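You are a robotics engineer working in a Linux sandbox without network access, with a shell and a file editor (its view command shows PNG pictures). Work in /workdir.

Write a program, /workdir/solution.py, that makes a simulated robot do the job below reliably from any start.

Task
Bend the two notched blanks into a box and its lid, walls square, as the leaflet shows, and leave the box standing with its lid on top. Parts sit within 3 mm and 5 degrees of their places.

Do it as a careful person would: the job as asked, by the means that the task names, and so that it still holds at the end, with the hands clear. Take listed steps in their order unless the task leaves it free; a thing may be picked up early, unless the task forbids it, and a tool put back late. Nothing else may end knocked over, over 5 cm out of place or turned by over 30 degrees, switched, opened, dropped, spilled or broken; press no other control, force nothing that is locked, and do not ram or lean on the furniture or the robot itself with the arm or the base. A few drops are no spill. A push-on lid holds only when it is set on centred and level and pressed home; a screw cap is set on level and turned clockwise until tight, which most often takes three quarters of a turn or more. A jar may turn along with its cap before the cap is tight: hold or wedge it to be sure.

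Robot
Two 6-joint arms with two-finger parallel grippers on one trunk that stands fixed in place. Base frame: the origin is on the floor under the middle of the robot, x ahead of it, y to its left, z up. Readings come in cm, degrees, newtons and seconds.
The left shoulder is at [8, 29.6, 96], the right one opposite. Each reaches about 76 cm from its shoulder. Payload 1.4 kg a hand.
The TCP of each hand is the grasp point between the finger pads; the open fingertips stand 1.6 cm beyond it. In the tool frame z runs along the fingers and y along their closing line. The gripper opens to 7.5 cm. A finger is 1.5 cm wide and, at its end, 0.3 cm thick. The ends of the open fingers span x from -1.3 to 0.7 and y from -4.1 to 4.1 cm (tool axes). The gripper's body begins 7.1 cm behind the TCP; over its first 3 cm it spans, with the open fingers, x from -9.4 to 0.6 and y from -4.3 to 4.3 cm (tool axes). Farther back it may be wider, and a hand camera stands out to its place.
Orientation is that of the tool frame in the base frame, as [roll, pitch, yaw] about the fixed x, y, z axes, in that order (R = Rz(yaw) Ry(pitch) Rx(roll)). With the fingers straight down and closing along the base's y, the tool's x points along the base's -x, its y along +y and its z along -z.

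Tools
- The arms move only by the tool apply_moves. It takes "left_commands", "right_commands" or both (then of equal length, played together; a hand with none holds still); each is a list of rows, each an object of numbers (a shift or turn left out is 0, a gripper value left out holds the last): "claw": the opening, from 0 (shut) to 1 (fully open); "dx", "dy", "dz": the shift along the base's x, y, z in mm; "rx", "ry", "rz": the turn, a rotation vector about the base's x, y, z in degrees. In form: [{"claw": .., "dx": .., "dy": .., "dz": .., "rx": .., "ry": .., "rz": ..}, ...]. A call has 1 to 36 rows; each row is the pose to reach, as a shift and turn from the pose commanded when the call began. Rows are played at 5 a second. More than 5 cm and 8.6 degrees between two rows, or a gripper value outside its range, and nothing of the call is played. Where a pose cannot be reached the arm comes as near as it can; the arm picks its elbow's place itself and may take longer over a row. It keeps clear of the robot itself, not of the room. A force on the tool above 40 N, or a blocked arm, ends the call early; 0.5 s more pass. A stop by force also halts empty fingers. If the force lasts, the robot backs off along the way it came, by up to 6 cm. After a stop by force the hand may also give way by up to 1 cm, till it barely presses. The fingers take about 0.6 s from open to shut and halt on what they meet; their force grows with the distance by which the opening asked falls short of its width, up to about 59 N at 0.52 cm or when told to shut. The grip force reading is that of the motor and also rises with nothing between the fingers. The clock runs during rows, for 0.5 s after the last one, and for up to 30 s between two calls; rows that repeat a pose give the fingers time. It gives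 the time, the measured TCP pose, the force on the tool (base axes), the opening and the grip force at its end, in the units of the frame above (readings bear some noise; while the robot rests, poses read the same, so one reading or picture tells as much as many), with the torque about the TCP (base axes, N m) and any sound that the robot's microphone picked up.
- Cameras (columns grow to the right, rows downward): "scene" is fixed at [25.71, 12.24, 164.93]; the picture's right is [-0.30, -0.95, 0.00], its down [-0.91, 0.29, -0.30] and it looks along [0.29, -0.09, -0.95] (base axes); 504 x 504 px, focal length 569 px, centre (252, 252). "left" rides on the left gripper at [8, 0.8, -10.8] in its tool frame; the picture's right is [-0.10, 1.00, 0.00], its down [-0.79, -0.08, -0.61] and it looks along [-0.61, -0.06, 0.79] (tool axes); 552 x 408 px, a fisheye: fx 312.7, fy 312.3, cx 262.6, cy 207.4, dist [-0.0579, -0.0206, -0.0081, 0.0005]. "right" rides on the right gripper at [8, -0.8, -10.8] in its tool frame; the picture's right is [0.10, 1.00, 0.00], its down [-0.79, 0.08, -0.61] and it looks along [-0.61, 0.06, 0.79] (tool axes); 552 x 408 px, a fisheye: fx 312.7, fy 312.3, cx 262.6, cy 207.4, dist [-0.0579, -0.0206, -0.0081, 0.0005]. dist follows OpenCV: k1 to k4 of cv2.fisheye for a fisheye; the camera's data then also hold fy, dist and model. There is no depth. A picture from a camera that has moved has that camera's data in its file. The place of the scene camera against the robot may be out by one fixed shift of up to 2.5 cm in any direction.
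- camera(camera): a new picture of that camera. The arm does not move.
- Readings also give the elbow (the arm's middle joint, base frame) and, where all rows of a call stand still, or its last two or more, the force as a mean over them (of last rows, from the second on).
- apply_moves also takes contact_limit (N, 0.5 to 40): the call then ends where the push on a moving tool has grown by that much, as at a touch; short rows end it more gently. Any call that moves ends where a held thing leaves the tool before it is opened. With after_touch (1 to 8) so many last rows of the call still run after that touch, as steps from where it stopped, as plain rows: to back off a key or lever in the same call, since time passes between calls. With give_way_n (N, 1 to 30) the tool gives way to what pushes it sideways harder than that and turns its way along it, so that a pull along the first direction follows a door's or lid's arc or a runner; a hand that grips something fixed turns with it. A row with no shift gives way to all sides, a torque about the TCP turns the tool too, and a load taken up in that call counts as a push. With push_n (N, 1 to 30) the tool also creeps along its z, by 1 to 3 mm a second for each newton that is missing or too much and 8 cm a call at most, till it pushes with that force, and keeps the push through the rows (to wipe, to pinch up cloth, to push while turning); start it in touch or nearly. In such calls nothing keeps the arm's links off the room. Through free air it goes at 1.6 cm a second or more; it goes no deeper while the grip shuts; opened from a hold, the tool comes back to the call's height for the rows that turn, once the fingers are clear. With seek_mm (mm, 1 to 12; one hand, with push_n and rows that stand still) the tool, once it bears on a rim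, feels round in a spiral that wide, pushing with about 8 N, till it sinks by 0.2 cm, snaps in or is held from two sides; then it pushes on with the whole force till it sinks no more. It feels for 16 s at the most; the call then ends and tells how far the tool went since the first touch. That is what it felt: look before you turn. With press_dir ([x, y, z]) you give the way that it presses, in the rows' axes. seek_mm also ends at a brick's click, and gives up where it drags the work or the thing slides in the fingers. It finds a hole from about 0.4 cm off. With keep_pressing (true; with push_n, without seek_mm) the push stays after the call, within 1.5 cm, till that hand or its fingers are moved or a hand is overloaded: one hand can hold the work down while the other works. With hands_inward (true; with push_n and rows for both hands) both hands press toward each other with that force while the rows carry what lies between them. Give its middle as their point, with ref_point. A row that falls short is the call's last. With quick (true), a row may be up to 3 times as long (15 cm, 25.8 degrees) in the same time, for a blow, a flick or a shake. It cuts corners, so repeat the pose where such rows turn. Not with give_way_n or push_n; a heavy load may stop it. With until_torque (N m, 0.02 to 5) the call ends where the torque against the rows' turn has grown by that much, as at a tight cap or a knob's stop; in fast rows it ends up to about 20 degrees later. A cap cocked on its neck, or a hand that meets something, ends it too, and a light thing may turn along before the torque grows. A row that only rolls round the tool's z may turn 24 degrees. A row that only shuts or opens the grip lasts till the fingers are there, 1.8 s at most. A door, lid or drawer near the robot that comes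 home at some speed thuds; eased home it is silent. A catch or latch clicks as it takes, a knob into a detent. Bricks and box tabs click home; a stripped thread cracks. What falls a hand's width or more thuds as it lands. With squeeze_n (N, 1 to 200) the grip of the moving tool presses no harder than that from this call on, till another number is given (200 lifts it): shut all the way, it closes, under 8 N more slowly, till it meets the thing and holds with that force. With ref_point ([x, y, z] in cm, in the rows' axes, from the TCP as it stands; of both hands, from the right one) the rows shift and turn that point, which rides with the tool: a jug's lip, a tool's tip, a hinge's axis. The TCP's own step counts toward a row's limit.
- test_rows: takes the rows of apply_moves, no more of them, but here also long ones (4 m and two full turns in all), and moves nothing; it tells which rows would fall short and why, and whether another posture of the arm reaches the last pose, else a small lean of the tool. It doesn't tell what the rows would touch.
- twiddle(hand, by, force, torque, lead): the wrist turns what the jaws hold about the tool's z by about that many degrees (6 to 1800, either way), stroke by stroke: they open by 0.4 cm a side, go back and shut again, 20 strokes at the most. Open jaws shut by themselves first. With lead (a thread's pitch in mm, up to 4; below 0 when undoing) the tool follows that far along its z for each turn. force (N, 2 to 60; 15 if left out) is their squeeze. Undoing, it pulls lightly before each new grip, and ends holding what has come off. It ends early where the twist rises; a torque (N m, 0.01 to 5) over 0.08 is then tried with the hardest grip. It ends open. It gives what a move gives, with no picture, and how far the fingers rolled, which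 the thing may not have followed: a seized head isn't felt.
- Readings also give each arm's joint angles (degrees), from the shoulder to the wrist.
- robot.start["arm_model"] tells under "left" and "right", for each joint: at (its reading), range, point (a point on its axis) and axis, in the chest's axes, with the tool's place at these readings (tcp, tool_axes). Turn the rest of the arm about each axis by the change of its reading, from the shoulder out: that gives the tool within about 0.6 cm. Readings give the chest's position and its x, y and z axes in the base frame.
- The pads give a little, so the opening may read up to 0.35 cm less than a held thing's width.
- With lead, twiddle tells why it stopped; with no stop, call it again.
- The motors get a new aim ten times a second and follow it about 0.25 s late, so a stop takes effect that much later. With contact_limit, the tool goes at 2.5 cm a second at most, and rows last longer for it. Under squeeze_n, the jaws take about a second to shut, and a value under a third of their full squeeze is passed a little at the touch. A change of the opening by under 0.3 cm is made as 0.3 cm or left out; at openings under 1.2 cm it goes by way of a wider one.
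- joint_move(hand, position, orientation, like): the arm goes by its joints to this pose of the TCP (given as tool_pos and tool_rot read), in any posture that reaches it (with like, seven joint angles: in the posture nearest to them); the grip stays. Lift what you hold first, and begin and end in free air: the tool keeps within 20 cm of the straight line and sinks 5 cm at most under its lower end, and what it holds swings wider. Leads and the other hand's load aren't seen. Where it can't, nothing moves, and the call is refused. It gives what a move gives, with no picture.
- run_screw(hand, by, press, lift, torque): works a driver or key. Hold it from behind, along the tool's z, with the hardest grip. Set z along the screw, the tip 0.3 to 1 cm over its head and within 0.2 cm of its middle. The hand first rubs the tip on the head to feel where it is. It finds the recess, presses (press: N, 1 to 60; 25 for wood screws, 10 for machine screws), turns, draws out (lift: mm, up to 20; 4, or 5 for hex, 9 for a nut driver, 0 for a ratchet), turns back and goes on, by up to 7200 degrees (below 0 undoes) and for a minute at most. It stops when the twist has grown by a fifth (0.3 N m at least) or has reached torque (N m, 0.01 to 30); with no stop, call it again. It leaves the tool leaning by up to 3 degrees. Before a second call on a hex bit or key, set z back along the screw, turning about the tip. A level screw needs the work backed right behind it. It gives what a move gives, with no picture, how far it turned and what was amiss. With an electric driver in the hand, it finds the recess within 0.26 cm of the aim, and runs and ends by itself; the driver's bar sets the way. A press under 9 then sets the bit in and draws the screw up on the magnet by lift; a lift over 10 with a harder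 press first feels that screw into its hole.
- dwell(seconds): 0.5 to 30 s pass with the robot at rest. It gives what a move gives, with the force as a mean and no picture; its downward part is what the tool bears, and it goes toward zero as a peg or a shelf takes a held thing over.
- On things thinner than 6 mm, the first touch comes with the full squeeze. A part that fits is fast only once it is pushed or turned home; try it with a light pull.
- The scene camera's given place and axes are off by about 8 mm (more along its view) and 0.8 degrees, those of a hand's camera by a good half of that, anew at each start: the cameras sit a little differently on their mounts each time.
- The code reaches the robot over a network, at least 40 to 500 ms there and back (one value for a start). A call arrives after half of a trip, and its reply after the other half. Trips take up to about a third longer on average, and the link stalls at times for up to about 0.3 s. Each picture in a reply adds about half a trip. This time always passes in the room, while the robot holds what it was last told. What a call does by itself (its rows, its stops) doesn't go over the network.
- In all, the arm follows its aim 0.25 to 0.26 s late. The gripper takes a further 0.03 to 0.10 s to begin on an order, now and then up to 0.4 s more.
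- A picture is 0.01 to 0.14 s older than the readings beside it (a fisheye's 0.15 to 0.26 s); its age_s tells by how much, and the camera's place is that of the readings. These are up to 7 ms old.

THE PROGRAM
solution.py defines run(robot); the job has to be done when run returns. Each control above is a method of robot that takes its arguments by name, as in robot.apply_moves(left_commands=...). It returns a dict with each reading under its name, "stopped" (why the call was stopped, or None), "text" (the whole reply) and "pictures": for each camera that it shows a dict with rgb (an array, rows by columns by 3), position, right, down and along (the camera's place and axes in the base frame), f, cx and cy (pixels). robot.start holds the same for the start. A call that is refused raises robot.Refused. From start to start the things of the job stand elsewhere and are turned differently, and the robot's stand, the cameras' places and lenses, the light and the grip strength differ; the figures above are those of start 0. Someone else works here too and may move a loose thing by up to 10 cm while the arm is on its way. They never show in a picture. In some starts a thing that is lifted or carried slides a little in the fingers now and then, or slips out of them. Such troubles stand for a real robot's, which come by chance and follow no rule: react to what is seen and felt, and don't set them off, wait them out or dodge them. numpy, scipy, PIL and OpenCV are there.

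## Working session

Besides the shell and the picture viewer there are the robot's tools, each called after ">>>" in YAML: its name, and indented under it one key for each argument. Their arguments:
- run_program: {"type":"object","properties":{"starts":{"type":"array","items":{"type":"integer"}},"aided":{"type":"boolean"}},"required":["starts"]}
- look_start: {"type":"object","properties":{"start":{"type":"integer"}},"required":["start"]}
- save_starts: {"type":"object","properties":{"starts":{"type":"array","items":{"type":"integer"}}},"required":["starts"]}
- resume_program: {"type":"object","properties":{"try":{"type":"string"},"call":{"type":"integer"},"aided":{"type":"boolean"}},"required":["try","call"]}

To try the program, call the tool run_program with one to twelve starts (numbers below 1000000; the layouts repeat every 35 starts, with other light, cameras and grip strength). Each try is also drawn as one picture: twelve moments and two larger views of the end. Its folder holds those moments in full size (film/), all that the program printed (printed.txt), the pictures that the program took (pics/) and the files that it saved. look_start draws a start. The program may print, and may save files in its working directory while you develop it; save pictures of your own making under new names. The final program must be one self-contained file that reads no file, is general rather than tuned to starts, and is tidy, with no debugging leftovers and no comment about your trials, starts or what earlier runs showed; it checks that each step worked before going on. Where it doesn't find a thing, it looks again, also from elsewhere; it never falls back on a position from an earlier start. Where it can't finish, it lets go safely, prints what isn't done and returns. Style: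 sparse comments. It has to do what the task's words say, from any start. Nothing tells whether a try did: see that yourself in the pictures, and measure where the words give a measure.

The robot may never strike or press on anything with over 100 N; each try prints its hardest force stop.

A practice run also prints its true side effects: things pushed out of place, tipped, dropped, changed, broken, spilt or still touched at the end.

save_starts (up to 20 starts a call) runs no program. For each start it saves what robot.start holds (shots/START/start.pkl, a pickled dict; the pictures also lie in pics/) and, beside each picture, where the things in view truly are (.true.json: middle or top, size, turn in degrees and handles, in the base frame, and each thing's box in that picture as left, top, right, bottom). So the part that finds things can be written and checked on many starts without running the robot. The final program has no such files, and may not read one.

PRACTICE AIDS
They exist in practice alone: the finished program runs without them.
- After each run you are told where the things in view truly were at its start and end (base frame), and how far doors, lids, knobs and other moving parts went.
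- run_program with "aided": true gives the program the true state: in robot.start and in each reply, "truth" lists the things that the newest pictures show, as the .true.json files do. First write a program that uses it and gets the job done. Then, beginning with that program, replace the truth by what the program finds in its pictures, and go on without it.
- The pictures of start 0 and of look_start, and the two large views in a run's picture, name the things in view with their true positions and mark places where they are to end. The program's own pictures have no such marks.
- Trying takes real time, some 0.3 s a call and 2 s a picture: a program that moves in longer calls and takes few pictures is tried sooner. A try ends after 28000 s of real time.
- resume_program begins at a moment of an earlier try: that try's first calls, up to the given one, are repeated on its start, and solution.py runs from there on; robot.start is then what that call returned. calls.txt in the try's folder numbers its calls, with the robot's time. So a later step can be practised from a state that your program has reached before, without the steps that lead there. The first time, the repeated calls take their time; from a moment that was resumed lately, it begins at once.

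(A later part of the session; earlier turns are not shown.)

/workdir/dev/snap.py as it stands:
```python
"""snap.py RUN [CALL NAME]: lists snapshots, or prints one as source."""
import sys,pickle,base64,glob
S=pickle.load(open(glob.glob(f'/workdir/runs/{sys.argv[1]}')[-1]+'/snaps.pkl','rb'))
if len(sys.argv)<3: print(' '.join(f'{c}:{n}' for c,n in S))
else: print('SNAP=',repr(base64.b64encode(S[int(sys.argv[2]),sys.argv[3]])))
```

```bash
cd /workdir; cat src/e_world.py
```

```text
# ---------------------------------------------------------------- what is where

JOINT_ERROR = vec(1.0, 1.4, 1.6, 3.0, 1.7, 2.7)
LOCAL_ERROR = vec(0.4, 0.4, 0.3, 0.1, 0.1, 0.13)


def hand_spheres(gap):
    """Centres and radii in the tool frame; the fingers come first."""
    rows = [(x, s * (gap / 2 + y), z, 0.05 * (1.5 - z)) for z in (1.5, 0.5, -0.7, -2, -3.8, -5.8) for s in (-1, 1)
            for x, y in np.linspace(*finger_corners(z), 3)]
    rows += [(x, y, -8.4, 2.0) for x in (-0.8, -4.4, -8.1) for y in (-3.3, 0, 3.3)]
    rows += [(-4.4, 0, z, 3.3) for z in (-11.5, -14.5, -17.5)]
    rows += [(1.5, 0, -12, 1.2), (4.5, 0, -12, 1.2), (8.7, 0, -11.7, 2.6)]
    return np.array(rows)[:, :3], np.array(rows)[:, 3]


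FINGERS = slice(0, 36)
TRUNK = shift(z=45.5), vec(15.7, 45, 40)


def arm_spheres(arm, q, gap, load=None):
    T, points, axes = arm.chain(q)
    centres, radii = hand_spheres(gap)
    if load is not None:
        centres, radii = np.vstack([centres, apply(load.seat, load.hull())]), np.r_[radii, np.full(64, 0.5)]
    shoulder, elbow, wrist, motor = (points[..., i, :] for i in (1, 2, 3, 4))
    links = [motor, motor + 2.2 * unit(motor - apply(T, (-4.4, 0, -16.7))), wrist, (motor + wrist) / 2]
    links += [wrist + t * (elbow - wrist) for t in (0.2, 0.4, 0.6, 0.8, 1)] + [(shoulder + elbow) / 2]
    return np.concatenate([apply(T, centres), np.stack(links, -2)], -2), np.r_[radii, 3.6, 3.6, 4.3, 3.6, 3.8, 3.8, 3.8, 4, 5, 4.5]


def apart(a, b):
    """The least distance between two sets of spheres, for each set in the stack `a`."""
    d = cdist(a[0].reshape(-1, 3), b[0]).reshape(a[0].shape[:-1] + (-1,))
    return (d - a[1][:, None] - b[1]).min((-1, -2))


def distance(P, solids):
    d = np.full(P.shape[:-1], 99.0)
    for T, half in solids:
        q = np.abs((P - T[:3, 3]) @ T[:3, :3]) - half
        d = np.minimum(d, norm(np.maximum(q, 0)) + np.minimum(q.max(-1), 0))
    return d


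def sheet_solids(tray, but=None):
    return [(frame(c, np.stack([unit(a), unit(b), unit(np.cross(a, b))], 1)), vec(norm(a), norm(b), SHEET / 2))
            for i, (c, a, b) in enumerate(placed(tray.pose, tray.plates(tray.angles))) if i - 1 != but]


def outer_solid(tray):
    return tray.pose @ shift(z=-tray.wall / 2), vec(*tray.reach[:2], tray.wall / 2)


def block_solid(tray):
    return tray.block @ shift(z=-tray.block_height / 2 - 0.05), vec(tray.reach[0] - 0.1, tray.reach[1] - 0.1, tray.block_height / 2)


def swing_room(tray, flaps, other, relative):
    """How far the other blank, at these poses in the tray's frame, is from where the flaps swing down."""
    swept = shift(z=-tray.wall / 2), vec(*tray.reach[:2] + tray.wall * np.abs(OUTWARD[flaps[0], :2]), tray.wall / 2)
    return distance(apply(relative, other.points(other.angles)[::2]), [swept]).min(-1)


def overlap(tray, T, solids):
    """The share of the tray's core that would lie within these solids."""
    return (distance(apply(T, 0.6 * tray.hull()[::3] - 0.2 * tray.wall * UP), solids) < 0).mean(-1)


class World:
    """The parts' poses and the arms' errors, kept by one Kalman filter."""

    def __init__(self, rig):
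        self.rig, self.rng = rig, np.random.default_rng(1)
        self.box, self.lid = self.trays = Tray("box", 14.0, 5.36, 3.6, 4.4), Tray("lid", 14.4, 5.85, 2.2, 3.0)
        self.slot = {rig.left: 0, rig.right: 12, self.box: 24, self.lid: 34}
        self.spread = np.diag(np.r_[JOINT_ERROR, LOCAL_ERROR, JOINT_ERROR, LOCAL_ERROR, np.ones(20)] ** 2)
        for tray in self.trays:
            self.forget(self.part(tray, 6, 4), 0.1)
        self.baulk = self.bare = None

    @property
    def known(self):
        return [tray for tray in self.trays if tray.seat is not None]

    @property
    def bench(self):
        return np.mean([tray.block[2, 3] - tray.block_height - SHEET / 2 for tray in self.known] or [76])

    @property
    def covered(self):
        """Whether the lid lies over the box."""
        both = len(self.known) == 2 and self.lid.holder is None and self.box.holder is None
        return both and norm((self.lid.pose - self.box.pose)[:2, 3]) < 2

    @property
    def crowded(self):
        """Whether a long flap of the box would come down on the lid's blank."""
        box, lid = self.trays
        return box.angles[LONG].min() < STEEP and swing_room(box, LONG, lid, inv(box.pose) @ lid.pose) < 0.1

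    def on_bench(self, tray):
        return slant(tray.pose) < 6 and apply(tray.pose, tray.hull())[:, 2].min() < self.bench + 1.2

    def load(self, arm):
        return next((tray for tray in self.trays if tray.holder is arm), None)

    def part(self, tray, first=0, count=10):
        return np.arange(count) + self.slot[tray] + first

    def forget(self, i, doubt):
        self.spread[i, :] = self.spread[:, i] = 0
        self.spread[i, i] = np.square(doubt)

    def loosen(self, tray, tilt=0.0, yaw=0.0, xy=0.0, z=0.0):
        i = self.part(tray, 0, 6)
        self.spread[i, i] += vec(tilt, tilt, yaw, xy, xy, z) ** 2

    def place(self, tray, T, tilt, yaw, xy, z):
        tray.pose = T
        self.forget(self.part(tray, 0, 6), vec(tilt, tilt, yaw, xy, xy, z))

    def close_box(self):
        """The lid should now sit on the box, which it has drawn along; the two share their errors."""
        box, lid = self.trays
        box.pose = frame([*lid.pose[:2, 3], box.pose[2, 3]], box.pose[:3, :3])
        lid.pose = lid_seat(box.pose, box)
        self.loosen(box, yaw=3, xy=0.4)
        self.spread[self.part(lid, 0, 6), :] = self.spread[self.part(box, 0, 6), :]
        self.spread[:, self.part(lid, 0, 6)] = self.spread[:, self.part(box, 0, 6)]
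        self.loosen(lid, 4, 1, 0.2, 0.7)

    def hand_over(self, tray, arm):
        """From now on the tray rides in this hand, or with None rests where it is."""
        T = tray.pose
        tray.vacated, tray.holder = tray.block, arm
        self.place(tray, T, 2, 2, 0.5, 0.5)
        for flap in LONG:
            self.swing(tray, flap, 90, 1)

    def swing(self, tray, flap, angle, doubt):
        tray.angles[flap] = np.clip(angle, 0, 92)
        self.forget(self.part(tray, 6 + flap, 1), doubt)

    def unsettle(self, arm, fresh=False):
        """Under a changing load the joints' play shifts the hand unread."""
        i = self.part(arm, 6, 6)
        if fresh:
            arm.local = np.zeros(6)
            self.forget(i, LOCAL_ERROR)
        else:
            self.spread[i, i] += vec(0.7, 0.7, 0.7, 0.3, 0.3, 0.3) ** 2

    def flap_doubt(self, tray):
        return np.sqrt(np.diag(self.spread)[self.part(tray, 6, 4)])

    def picture(self, camera):
        return View(self.rig.robot.camera(camera=camera)["pictures"][camera])

    def view(self, arm):
        """A new picture of this hand's camera, posed in the true frame, with the robot masked out."""
        view = self.picture(arm.side)
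        arm.reading = view.pose @ inv(arm.given_mount)
        d, i = between(arm.seen_at, arm.reading), self.part(arm, 6, 6)
        lasting = np.exp(-norm(d[3:]) / 12 - norm(d[:3]) / 35)
        arm.seen_at, arm.local = arm.reading, arm.local * lasting
        self.spread[i, :] *= lasting
        self.spread[:, i] *= lasting
        self.spread[i, i] += (1 - lasting ** 2) * LOCAL_ERROR ** 2
        view.pose = arm.pose @ arm.mount
        view.hide([apply(inv(arm.mount), P) for P in gripper_pieces(arm.gap)], 3)
        other = self.rig.other(arm)
        centres, radii = arm_spheres(other, other.joints, other.gap)
        balls = centres[FINGERS.stop:, None] + radii[FINGERS.stop:, None, None] * unit(cuboid((-1, 1), (-1, 1), (-1, 1)))
        view.hide([apply(inv(view.pose), P) for P in [apply(other.pose, P) for P in gripper_pieces(other.gap)] + list(balls)], 6)
        return view

    def screens(self, tray):
        """Whatever else may hide this tray's edges."""
        plates = [p for other in self.known for p in placed(other.block, other.block_plates())]
        return plates + [p for other in self.known if other is not tray for p in placed(other.pose, other.plates(other.angles))]

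    def relative(self, arm, tray):
        """How the filter's state changes the tray as this arm's hand sees it."""
        H, origin = np.zeros((10, len(self.spread))), tray.pose[:3, 3]
        H[:, self.part(tray)] = np.eye(10)
        for each, sign in [(arm, -1)] + [(tray.holder, 1)] * (tray.holder is not None):
            T, points, axes = each.chain(each.joints)
            points, axes = np.vstack([points] + [T[:3, 3]] * 3), np.vstack([axes, np.eye(3)])
            H[:6, self.part(each, 0, 9)] += sign * np.c_[axes, np.radians(np.cross(axes, origin - points))].T
            H[3:6, self.part(each, 9, 3)] += sign * np.eye(3)
        return H

    def doubt(self, arm, tray):
        H = self.relative(arm, tray)
        return float(np.sqrt(np.trace((H @ self.spread @ H.T)[3:6, 3:6])))

    def match(self, arm, view, tray):
        """The best fit of the tray's edges to this view, within the doubt about its pose."""
        view.pose = arm.pose @ arm.mount
        H, others = self.relative(arm, tray), self.screens(tray)
        S = H @ self.spread @ H.T + 1e-6 * np.eye(10)
        fits = [fit_tray(view, tray, S, others, x) for x in [np.zeros(10)] + rough_fits(view, tray, S, others)]
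        if self.flap_doubt(tray).max() > 4:
            x = swung_flaps(view, tray, max(fits).change, self.flap_doubt(tray), others)
            fits.append(fit_tray(view, tray, S, others, x, (3, 2, 2, 1.5)))
        return max(fits), H, S

    def observe(self, arm, view, tray, least=0.0):
        """Corrects the state by the tray's edges in this view; tells whether they were found."""
        fit, H, S = self.match(arm, view, tray)
        keep(side=arm.side, name=tray.name, cam=view.pose, T=tray.pose, angles=tray.angles, S=S, x=fit.change, others=self.screens(tray), share=fit.share, count=fit.count, hidden=cv2.imencode('.png', view.clear_to)[1])  # dev
        note('  see', arm.side[0], tray.name, int(100 * fit.share), fit.count, 'chi', round(fit.change @ inv(S) @ fit.change), fit.change[:6].round(1).tolist(), (tray.angles + fit.change[6:]).round().astype(int).tolist())  # dev
        if fit.share < max(least, 0.62 if tray.angles[LONG].min() > 80 else 0.72) or fit.count < 40 or fit.change @ inv(S) @ fit.change > 80:
            return False
        gain = self.spread @ H.T @ inv(S)
        self.spread = self.spread - gain @ (S - inv(inv(S) + fit.information)) @ gain.T
        self.spread = (self.spread + self.spread.T) / 2
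        d = gain @ fit.change
        for each in self.known:
            each.pose, each.angles = nudge(each.pose, d[self.part(each)]), np.minimum(each.angles + d[self.part(each, 6, 4)], 92)
        for each in self.rig.arms:
            each.offsets, each.local = each.offsets + d[self.part(each, 0, 6)], each.local + d[self.part(each, 6, 6)]
        return True

    def look(self, arm, tray, least=0.0):
        return self.observe(arm, self.view(arm), tray, least)

    def choose(self, views, tray, poses, doubts, least, merit=0.0):
        """Puts the tray at the one of these poses that fits the views (arm: view) best, if that fits well."""
        before, merits = (tray.seat, self.spread.copy()), []
        for T in poses:
            self.place(tray, T, *doubts)
            fits = [self.match(arm, view, tray)[0] for arm, view in views.items()]
            merits.append(sum(fit.merit for fit in fits) * any(fit.share >= least for fit in fits))
        if len(merits) > 1: note('  choose', np.array(merits).round())  # dev
        if max(merits, default=0) > max(merit, 0):
            self.place(tray, poses[np.argmax(merits)], *doubts)
            if any([self.observe(arm, view, tray, least) for arm, view in views.items()]):
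                return True
        tray.seat, self.spread = before
        return False

    def find(self, arm, view, tray):
        """Searches the whole view for a tray that lies on its block; tells whether it is there."""
        view.pose = arm.pose @ arm.mount
        poses = search(view, tray, self.bench + tray.block_height)
        if tray.seat is not None:
            poses = [T @ BOTH_WAYS[int(T[:3, 0] @ tray.pose[:3, 0] < 0)] for T in poses if norm((T - tray.pose)[:2, 3]) < 16]
        if tray is self.box and self.lid.seat is not None and self.lid.holder is None:
            poses = [T for T in poses if norm((T - self.lid.pose)[:2, 3]) > 3]
        return self.choose({arm: view}, tray, poses, (0.2, 4, 2, 2), 0.78)

    def tinness(self, view, near):
        """From -1 to 1, how much bluer than the bench each pixel is."""
        ground = apply(shift(*near[:2, 3], self.bench), cuboid((-16, 4), (-14, 14), (0, 0)))
        return np.clip((np.median(sample(view.warmth, view.project(ground))) - view.warmth - 0.16) / 0.08, -1, 1)

    def filled(self, views, tray):
        """The solids that this tray cannot be in: the other tray and block, and its own block if that shows bare."""
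        tops = [view.project(apply(tray.block, cuboid((-5, 5), (-1.5, 1.5), (0, 0)))) for view in views]
        bare = sum(sample(self.tinness(view, tray.block), u) @ view.shows(u, 20) for view, u in zip(views, tops)) < 0
        return [solid for other in self.known if other is not tray for solid in (block_solid(other), outer_solid(other))] + [block_solid(tray)] * int(bare)

    def fallen_poses(self, views, tray, spread, filled):
        """Likely poses of a folded tray that may have come to rest in any way, about so far from its last place."""
        rng, count, half = self.rng, 60000, vec(*tray.reach[:2], tray.wall / 2)
        last, outline = tray.pose, cuboid((-1, 1), (-1, 1), (-1, 1))
        outline = outline[(np.abs(outline) == 1).sum(1) > 1] * half
        solids, ground = filled + [block_solid(tray)] + self.solids(self.trays), shift(*last[:2, 3], self.bench)
        tins = [self.tinness(view, last) for view in views]

        def often(share):
            return rng.random(count) < share

        T = turn(z=heading(last) + rng.normal(0, 45, count)) @ turn(y=rng.normal(0, 15, count) * often(0.4))
        T = T @ turn(x=np.where(often(0.4), rng.uniform(0, 180, count), 90 * often(0.25)))
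        T = shift(*rng.normal(0, spread, (2, count)), np.abs(T[:, 2, :3]) @ half + rng.uniform(0, 5, count) * often(0.25)) @ ground @ T
        T = T[:, None]
        for reach, kept in ((9, 1500), (7, 500), (5, 200), (3, 100), (2, 50), (1, 50), (1, 50)):
            flat = T.reshape(-1, 4, 4)
            score = np.mean([rate_outlines(view, edge_maps(view, reach), tin, half, flat) for view, tin in zip(views, tins)], 0)
            P = apply(flat, outline)
            clear = np.minimum(distance(P, solids), P[..., 2] - self.bench).min(1)
            score -= 15 * np.maximum(np.abs(clear) - 0.1 * reach - 0.2, 0) + 40 * overlap(tray, flat @ shift(z=half[2]), filled)
            score = score.reshape(T.shape[:2])
            order = np.argsort(-score.max(1))[:kept]
            best, score = T[order, score[order].argmax(1)], score[order].max(1)
            T = nudge(best[:, None], (0.03 + 0.06 * reach) * vec(9, 9, 9, 1, 1, 1) * rng.standard_normal((kept, 15000 // kept, 6)))
            T[:, 0] = best
        poses = []
        for P, s in zip(best, score):
            if s > score[0] - 4 and all(cdist(apply(P, outline), apply(Q, outline)).min(1).max() > 1 for Q in poses):
                poses.append(P)
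                note('  fallen?', float(s), P[:3, 3].round(1), round(heading(P)), round(slant(P)))  # dev
        return [P @ turn(x=180 * over) @ shift(z=tray.wall / 2) for P in poses[:3] for over in (0, 1)]

    def find_fallen(self, views, more, tray, spread):
        """Searches for a tray that has left its block, also in more views from before; tells whether it is found."""
        filled = self.filled(more + list(views.values()), tray)
        poses = self.fallen_poses(more + list(views.values()), tray, spread, filled)
        if tray is self.lid and self.box.seat is not None and self.box.holder is None and self.box.rim_up:
            poses.append(lid_seat(self.box.pose, self.box))
        last = tray.pose
        if not self.choose(views, tray, poses, (5, 4, 0.7, 0.7), 0.65):
            return False
        tray.side_known, tray.lost = False, overlap(tray, tray.pose, filled) > 0.15 and not (tray is self.lid and self.covered)
        if tray.lost:
            tray.pose = last
        return not tray.lost

    def find_baulk(self, views):
        """The front foot of the dark timber behind the blanks; tells whether it was seen."""
        x, yaw, y = np.meshgrid(np.arange(40, 80, 0.25), np.arange(-10, 10.1, 1), np.arange(-22, 30, 1.0), indexing="ij")
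        x, scores = x - y * np.tan(np.radians(yaw)), []
        for view in views:
            u = [view.project(np.stack([x + dx, y, 0 * y + self.bench], -1)) for dx in (-0.7, 0.7, 4)]
            before, foot, face = (sample(np.log(view.grey + 10), v) for v in u)
            seen = np.all([view.shows(v) for v in u], 0)
            scores.append((np.clip(before - np.maximum(foot, face), 0, 1) * seen).sum(-1) / (seen.sum(-1) + 6))
        k = np.unravel_index(np.sum(scores, 0).argmax(), x.shape[:2])
        note('baulk', np.array([s[k] for s in scores]), float(x[k][22]), float(yaw[k][0]))  # dev
        if max(score[k] for score in scores) > 0.25:
            self.baulk = shift(x[k][22] - 0.5, 0, self.bench) @ turn(z=yaw[k][0])
        return self.baulk is not None

    def find_room(self, views):
        """A map of how far each place on the bench is from anything that doesn't look like bare bench."""
        P = np.stack(np.meshgrid(np.arange(10, 70, 0.5), np.arange(-40, 50, 0.5), [self.bench], indexing="ij"), -1)[:, :, 0]
        off = distance(P, [block_solid(tray) for tray in self.known])
        bare = (off < 4) | (self.bare is not None and self.bare > 0)
        for view in views:
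            u = view.project(P)
            seen = view.shows(u)
            around = seen & (off > 3) & (off < 9)
            if around.sum() > 200:
                light, warmth = np.log(sample(view.grey, u) + 10), sample(view.warmth, u)
                bare |= seen & (np.abs(light - np.median(light[around])) < 0.28) & (np.abs(warmth - np.median(warmth[around])) < 0.13)
        bare = cv2.medianBlur(bare.astype("u1"), 3)
        self.bare = cv2.distanceTransform(np.pad(bare[1:-1, 1:-1], 1), cv2.DIST_L2, 5) / 2

    def bareness(self, P):
        return sample(self.bare, (P[..., 1::-1] - (-40, 10)) * 2, 1, 0)

    def exposure(self, tray, T):
        """The harm of a slip at each of these poses: the fall, and the chance to tumble off the bench."""
        P = apply(T, tray.hull()[::3])
        fall = (P[..., 2].min(-1) + P[..., 2].mean(-1)) / 2 - self.bench
        return fall / 1.5 + 10 * lack(self.bareness(P.mean(-2)), 7 + fall)

    def margin(self, P):
        """How far these points are from anything else on the bench."""
        return np.minimum(self.bareness(P), distance(P, self.solids([tray for tray in self.known if tray.holder])))

    def solids(self, but=()):
        fixed = [TRUNK]
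        if self.baulk is not None:
            fixed += [(self.baulk @ shift(15, 0, 4.5), vec(15, 70, 4.5)),
                      (self.baulk @ shift(1.6, 0, 9) @ turn(y=16) @ shift(10, 0, 15), vec(10, 70, 15))]
        for tray in self.known:
            fixed += [block_solid(tray)] * (tray not in but or tray.vacated is not None) + sheet_solids(tray) * (tray not in but)
        return fixed

    def room(self, spheres, touched=None, carried=None):
        """The free distance around an arm; its fingers may be at the `touched` tray."""
        P, radii = spheres
        solids = self.solids((touched, carried)) + ([] if carried is None else [block_solid(carried)])
        d = np.minimum(distance(P, solids), P[..., 2] - self.bench - np.where(radii > 1, 1.0, -0.8))
        if touched is not None and touched.holder is None:
            body = P[..., FINGERS.stop:, :]
            d[..., FINGERS.stop:] = np.minimum(d[..., FINGERS.stop:], distance(body, sheet_solids(touched) + [block_solid(touched)]))
        return (d - radii).min(-1)
```

```bash
cd /workdir; grep -n "home \|bent held\|holding\| at " runs/083_start23/notes.txt | tail -62 | cut -c1-200; python3 dev/snap.py 083_start23 | cut -c1-120 | tail -40; cat dev/x21.py
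```

```text
222:[309]     r at 9.02 r 1.83 hold 0.55 [0.2 0.2] F [-1.  1. 10.] | [10.7 90.5 9.3 91.9] [45.5 -1.1 79.0] -86.0 180 [45.5 -0.9 77.5]
225:[312]     l at 20.29 r 1.62 hold 0.74 [-0.  0.] F [-3.  0. 12.] | [24. 90. 23. 91.]
226:[312]     r at 18.74 r 1.84 hold 0.54 [0.2 0.2] F [ 0.  1. 10.] | [20.8 90.5 22.7 91.9] [45.5 -1.0 79.0] -86.0 180 [45.5 -0.9 77.5]
229:[315]     l at 35.33 r 1.71 hold 0.67 [0.1 0. ] F [-3.  1. 11.] | [32. 90. 37. 91.]
230:[315]     r at 26.56 r 2.10 hold 0.55 [0.2 0.2] F [ 1.  0. 10.] | [29.3 90.5 38.7 91.9] [45.5 -1.0 79.0] -86.0 180 [45.5 -0.9 77.5]
233:[318]     l at 42.37 r 1.72 hold 0.66 [0.1 0. ] F [-2.  1. 11.] | [45. 90. 44. 91.]
234:[318]     r at 43.41 r 1.84 hold 0.58 [0.2 0.2] F [-1.  2. 10.] | [43.0 90.5 45.5 91.9] [45.5 -1.0 79.0] -86.0 180 [45.5 -0.9 77.5]
237:[321]     l at 53.81 r 1.70 hold 0.68 [0.1 0. ] F [-3.  1. 11.] | [46. 90. 56. 91.]
238:[321]     r at 43.62 r 1.85 hold 0.55 [0.2 0.2] F [ 1. -0. 10.] | [43.5 90.5 56.3 91.9] [45.5 -1.0 79.0] -86.0 180 [45.5 -0.9 77.5]
241:[324]     l at 54.06 r 1.71 hold 0.67 [0.1 0.1] F [-1.  1. 10.] | [52. 90. 56. 91.]
242:[324]     r at 50.78 r 1.84 hold 0.59 [0.2 0.2] F [ 2.  3. 11.] | [49.5 90.4 56.8 91.9] [45.5 -0.9 79.0] -86.0 180 [45.5 -0.9 77.5]
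256:[352]   holding [-2.57 -2.97 20.28] [ 0.74  0.04  0.11 -0.25  0.27  0.14] [49.6 90.4 56.9 91.8] [45.5 -0.9 79.0] -86.0 180 [45.5 -0.9 77.5]
258:[358]     r at 47.11 r 1.73 hold 0.58 [ 0.1 -0.1] F [1. 3. 4.] | [49.6 90.4 56.9 91.7] [45.5 -0.8 79.0] -86.0 180 [45.5 -0.9 77.5]
260:[360]     r at 49.86 r 1.79 hold 0.52 [ 0.1 -0.1] F [-1. -2. 11.] | [52.6 90.4 56.9 91.7] [45.5 -0.8 79.0] -86.0 180 [45.5 -0.9 77.5]
262:[362]     r at 56.13 r 1.79 hold 0.54 [ 0.1 -0.1] F [-0. -1. 12.] | [58.6 90.4 56.9 91.7] [45.5 -0.8 79.0] -86.0 180 [45.5 -0.9 77.5]
264:[364]     r at 67.80 r 1.76 hold 0.60 [ 0.1 -0.1] F [-0. -1. 12.] | [70.0 90.4 56.9 91.7] [45.5 -0.8 79.0] -86.0 180 [45.5 -0.9 77.5]
266:[366]     r at 82.13 r 1.84 hold 0.75 [ 0.2 -0.4] F [-0. -2. 11.] | [86.1 90.4 56.9 91.7] [45.5 -0.8 79.0] -86.0 180 [45.5 -0.9 77.5]
267:[367]     home [16] [5.3] [89.6 90.4 56.9 91.6] [45.5 -0.8 79.0] -86.0 180 [45.5 -0.9 77.5]
268:[368]     home [16] [4.4] [89.7 90.4 56.9 91.6] [45.5 -0.8 79.0] -86.0 180 [45.5 -0.9 77.5]
269:[369]     home [16] [3.7] [89.8 90.4 56.9 91.6] [45.5 -0.8 79.0] -86.0 180 [45.5 -0.9 77.5]
270:[370]     home [16] [2.0] [89.8 90.4 56.9 91.6] [45.5 -0.8 79.0] -86.0 180 [45.5 -0.8 77.5]
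271:[371]     home [16] [5.2] [89.9 90.4 56.9 91.6] [45.6 -0.2 79.0] -85.0 180 [45.6 -0.2 77.5]
272:[372]     home [16] [3.0] [89.9 90.4 56.9 91.6] [45.6 -0.2 79.0] -85.0 180 [45.6 -0.2 77.5]
273:[373]     home [16] [2.3] [90.0 90.4 56.9 91.6] [45.6 -0.2 79.0] -85.0 180 [45.6 -0.2 77.5]
274:[374]     home [16] [1.8] [90.0 90.4 56.9 91.6] [45.6 -0.1 79.0] -85.0 180 [45.6 -0.1 77.5]
275:[375]     home [16] [1.0] [90.0 90.4 56.9 91.5] [45.6 -0.1 79.0] -85.0 180 [45.6 -0.1 77.5]
276:[376]     home [16] [3.6] [90.1 90.4 56.9 91.5] [45.6 0.6 79.0] -85.0 180 [45.7 0.5 77.5]
277:[377]     home [16] [0.8] [90.1 90.4 56.9 91.5] [45.6 0.6 79.0] -85.0 180 [45.7 0.5 77.5]
279:[378]     r at 113.02 r 1.35 hold 2.25 [-0.4 -1.1] F [-6.  2. 14.] | [90.1 90.4 56.9 91.5] [45.6 0.6 79.0] -85.0 180 [45.7 0.5 77.5]
281:[381]   bent held False [90.1 90.4 56.9 91.5] [45.7 0.6 79.0] -85.0 180 [45.7 0.5 77.5] [82. 90. 53. 91.]
294:[412]   holding [ 1.14 -3.31 21.91] [ 0.71  0.58 -0.04 -0.11  0.15  0.09] [90.0 90.4 56.9 91.5] [45.6 0.6 79.0] -85.0 180 [45.7 0.5 77.5]
296:[417]     l at 55.77 r 1.94 hold 0.60 [0.2 0.2] F [-0.  0.  6.] | [90.0 90.4 56.9 91.5] [45.6 0.6 79.0] -85.0 180 [45.7 0.5 77.5]
298:[419]     l at 55.87 r 1.07 hold 1.46 [-0.7  0.8] F [-1.  0. 13.] | [90.0 90.4 57.0 91.5] [45.7 0.5 79.0] -85.0 180 [45.7 0.5 77.5]
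299:[421]   bent held False [89.9 90.4 57.0 91.5] [45.6 0.6 79.0] -85.0 180 [45.7 0.5 77.5] [88. 90. 56. 91.]
312:[451]   holding [ 0.89 -2.23 20.2 ] [ 1.13  0.68 -0.08 -0.09  0.14  0.11] [89.9 90.4 57.0 91.5] [45.7 0.6 79.0] -85.0 180 [45.7 0.5 77.5]
314:[458]     l at 55.23 r 1.86 hold 0.66 [0.2 0.1] F [0. 0. 5.] | [89.9 90.4 57.1 91.5] [45.7 0.6 79.0] -85.0 180 [45.7 0.5 77.5]
316:[460]     l at 55.00 r 1.35 hold 1.37 [-0.6  0.7] F [-1.  0. 10.] | [89.9 90.4 57.2 91.5] [45.7 0.5 79.0] -85.0 180 [45.7 0.5 77.5]
318:[462]     l at 57.23 r 1.44 hold 1.29 [-0.5  0.5] F [-1.  1. 15.] | [89.9 90.4 59.0 91.5] [45.7 0.5 79.0] -85.0 180 [45.7 0.5 77.5]
320:[464]     l at 70.60 r 2.02 hold 0.56 [ 0.3 -0.4] F [-1. -0. 11.] | [89.9 90.4 72.6 91.5] [45.7 0.5 79.0] -85.0 180 [45.7 0.5 77.5]
322:[466]     l at 88.69 r 2.26 hold 0.42 [ 0.5 -0.5] F [-3. -1. 10.] | [89.9 90.4 89.9 91.5] [45.7 0.5 79.0] -85.0 180 [45.7 0.5 77.5]
323:[467]     home [15] [9.4] [89.9 90.4 90.0 91.5] [45.7 0.5 79.0] -85.0 180 [45.7 0.5 77.5]
324:[468]     home [15] [6.3] [89.9 90.4 90.0 91.4] [45.7 0.5 79.0] -85.0 180 [45.7 0.5 77.5]
325:[469]     home [15] [4.3] [89.9 90.4 90.0 91.4] [45.7 0.5 79.0] -85.0 180 [45.7 0.5 77.5]
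326:[470]     home [15] [4.1] [89.9 90.4 90.1 91.4] [45.7 0.5 79.0] -85.0 180 [45.7 0.5 77.5]
327:[471]     home [15] [4.4] [89.9 90.4 90.1 91.4] [45.7 0.5 79.0] -85.0 180 [45.7 0.5 77.5]
328:[472]     home [15] [-0.1] [89.9 90.4 90.1 91.4] [45.7 0.5 79.0] -85.0 180 [45.7 0.5 77.5]
330:[473]     l at 89.41 r 2.23 hold 0.36 [ 0.7 -0.6] F [ 0. -3. 15.] | [89.9 90.4 90.1 91.4] [45.7 0.5 79.0] -85.0 180 [45.7 0.5 77.5]
332:[476]   bent held True [89.9 90.4 90.1 91.4] [45.6 0.6 79.0] -85.0 180 [45.7 0.5 77.5] [87. 90. 88. 91.]
345:[505]   holding [-0.19  3.67 21.01] [-0.71  0.65  0.34 -0.2   0.04  0.13] [89.9 90.4 90.1 91.4] [45.7 0.5 79.0] -85.0 180 [45.7 0.5 77.5]
347:[512]     r at 85.84 r 1.67 hold 0.90 [-0.  -0.1] F [ 0. -1.  6.] | [89.9 90.4 90.1 91.4] [45.7 0.5 79.0] -85.0 180 [45.7 0.5 77.5]
348:[513]     home [16] [8.6] [90.0 90.4 90.1 91.4] [45.6 0.5 79.0] -85.0 180 [45.7 0.5 77.5]
349:[514]     home [16] [7.3] [90.0 90.4 90.1 91.4] [45.6 0.6 79.0] -85.0 180 [45.7 0.5 77.5]
350:[515]     home [16] [5.8] [90.1 90.4 90.1 91.4] [45.6 0.6 79.0] -85.0 180 [45.7 0.5 77.5]
351:[516]     home [16] [4.9] [90.1 90.4 90.1 91.4] [45.6 0.6 79.0] -85.0 180 [45.7 0.5 77.5]
352:[517]     home [16] [3.1] [90.2 90.4 90.1 91.4] [45.6 0.6 79.0] -85.0 180 [45.7 0.5 77.5]
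353:[518]     home [16] [2.0] [90.2 90.4 90.1 91.4] [45.6 0.6 79.0] -85.0 180 [45.7 0.5 77.5]
354:[519]     home [16] [1.1] [90.2 90.4 90.1 91.4] [45.6 0.6 79.0] -85.0 180 [45.7 0.5 77.5]
355:[520]     home [16] [1.4] [90.3 90.4 90.1 91.4] [45.6 0.6 79.0] -85.0 180 [45.7 0.5 77.5]
356:[521]     home [16] [0.8] [90.3 90.4 90.1 91.4] [45.6 0.6 79.0] -85.0 180 [45.7 0.5 77.5]
358:[522]     r at 86.86 r 1.78 hold 0.79 [ 0.1 -0.3] F [ 1.  1. 15.] | [90.3 90.4 90.1 91.4] [45.6 0.6 79.0] -85.0 180 [45.7 0.5 77.5]
360:[525]   bent held True [90.3 90.4 90.1 91.4] [45.6 0.5 79.0] -85.0 180 [45.7 0.5 77.5] [88. 90. 89. 91.]
438:[647]   home 0.62 [90.3 90.8 90.1 91.7] [55.2 9.5 79.7] 14.0 180 [45.5 -1.1 77.5] [90.4 91.6 90.7 91.7] [55.1 9.5 76.0] 14.0 0 [48.5 19.8 78.2]
0:work 10:survey 18:form 18:fold 28:stroke 57:squeeze 76:slew 91:fold 96:stroke 125:press_home 139:survey 147:slew 160:f
Tray.pressings=1
CAP=150
def run(robot):
    job,args=restore(robot)
    job.form(job.lid)
```

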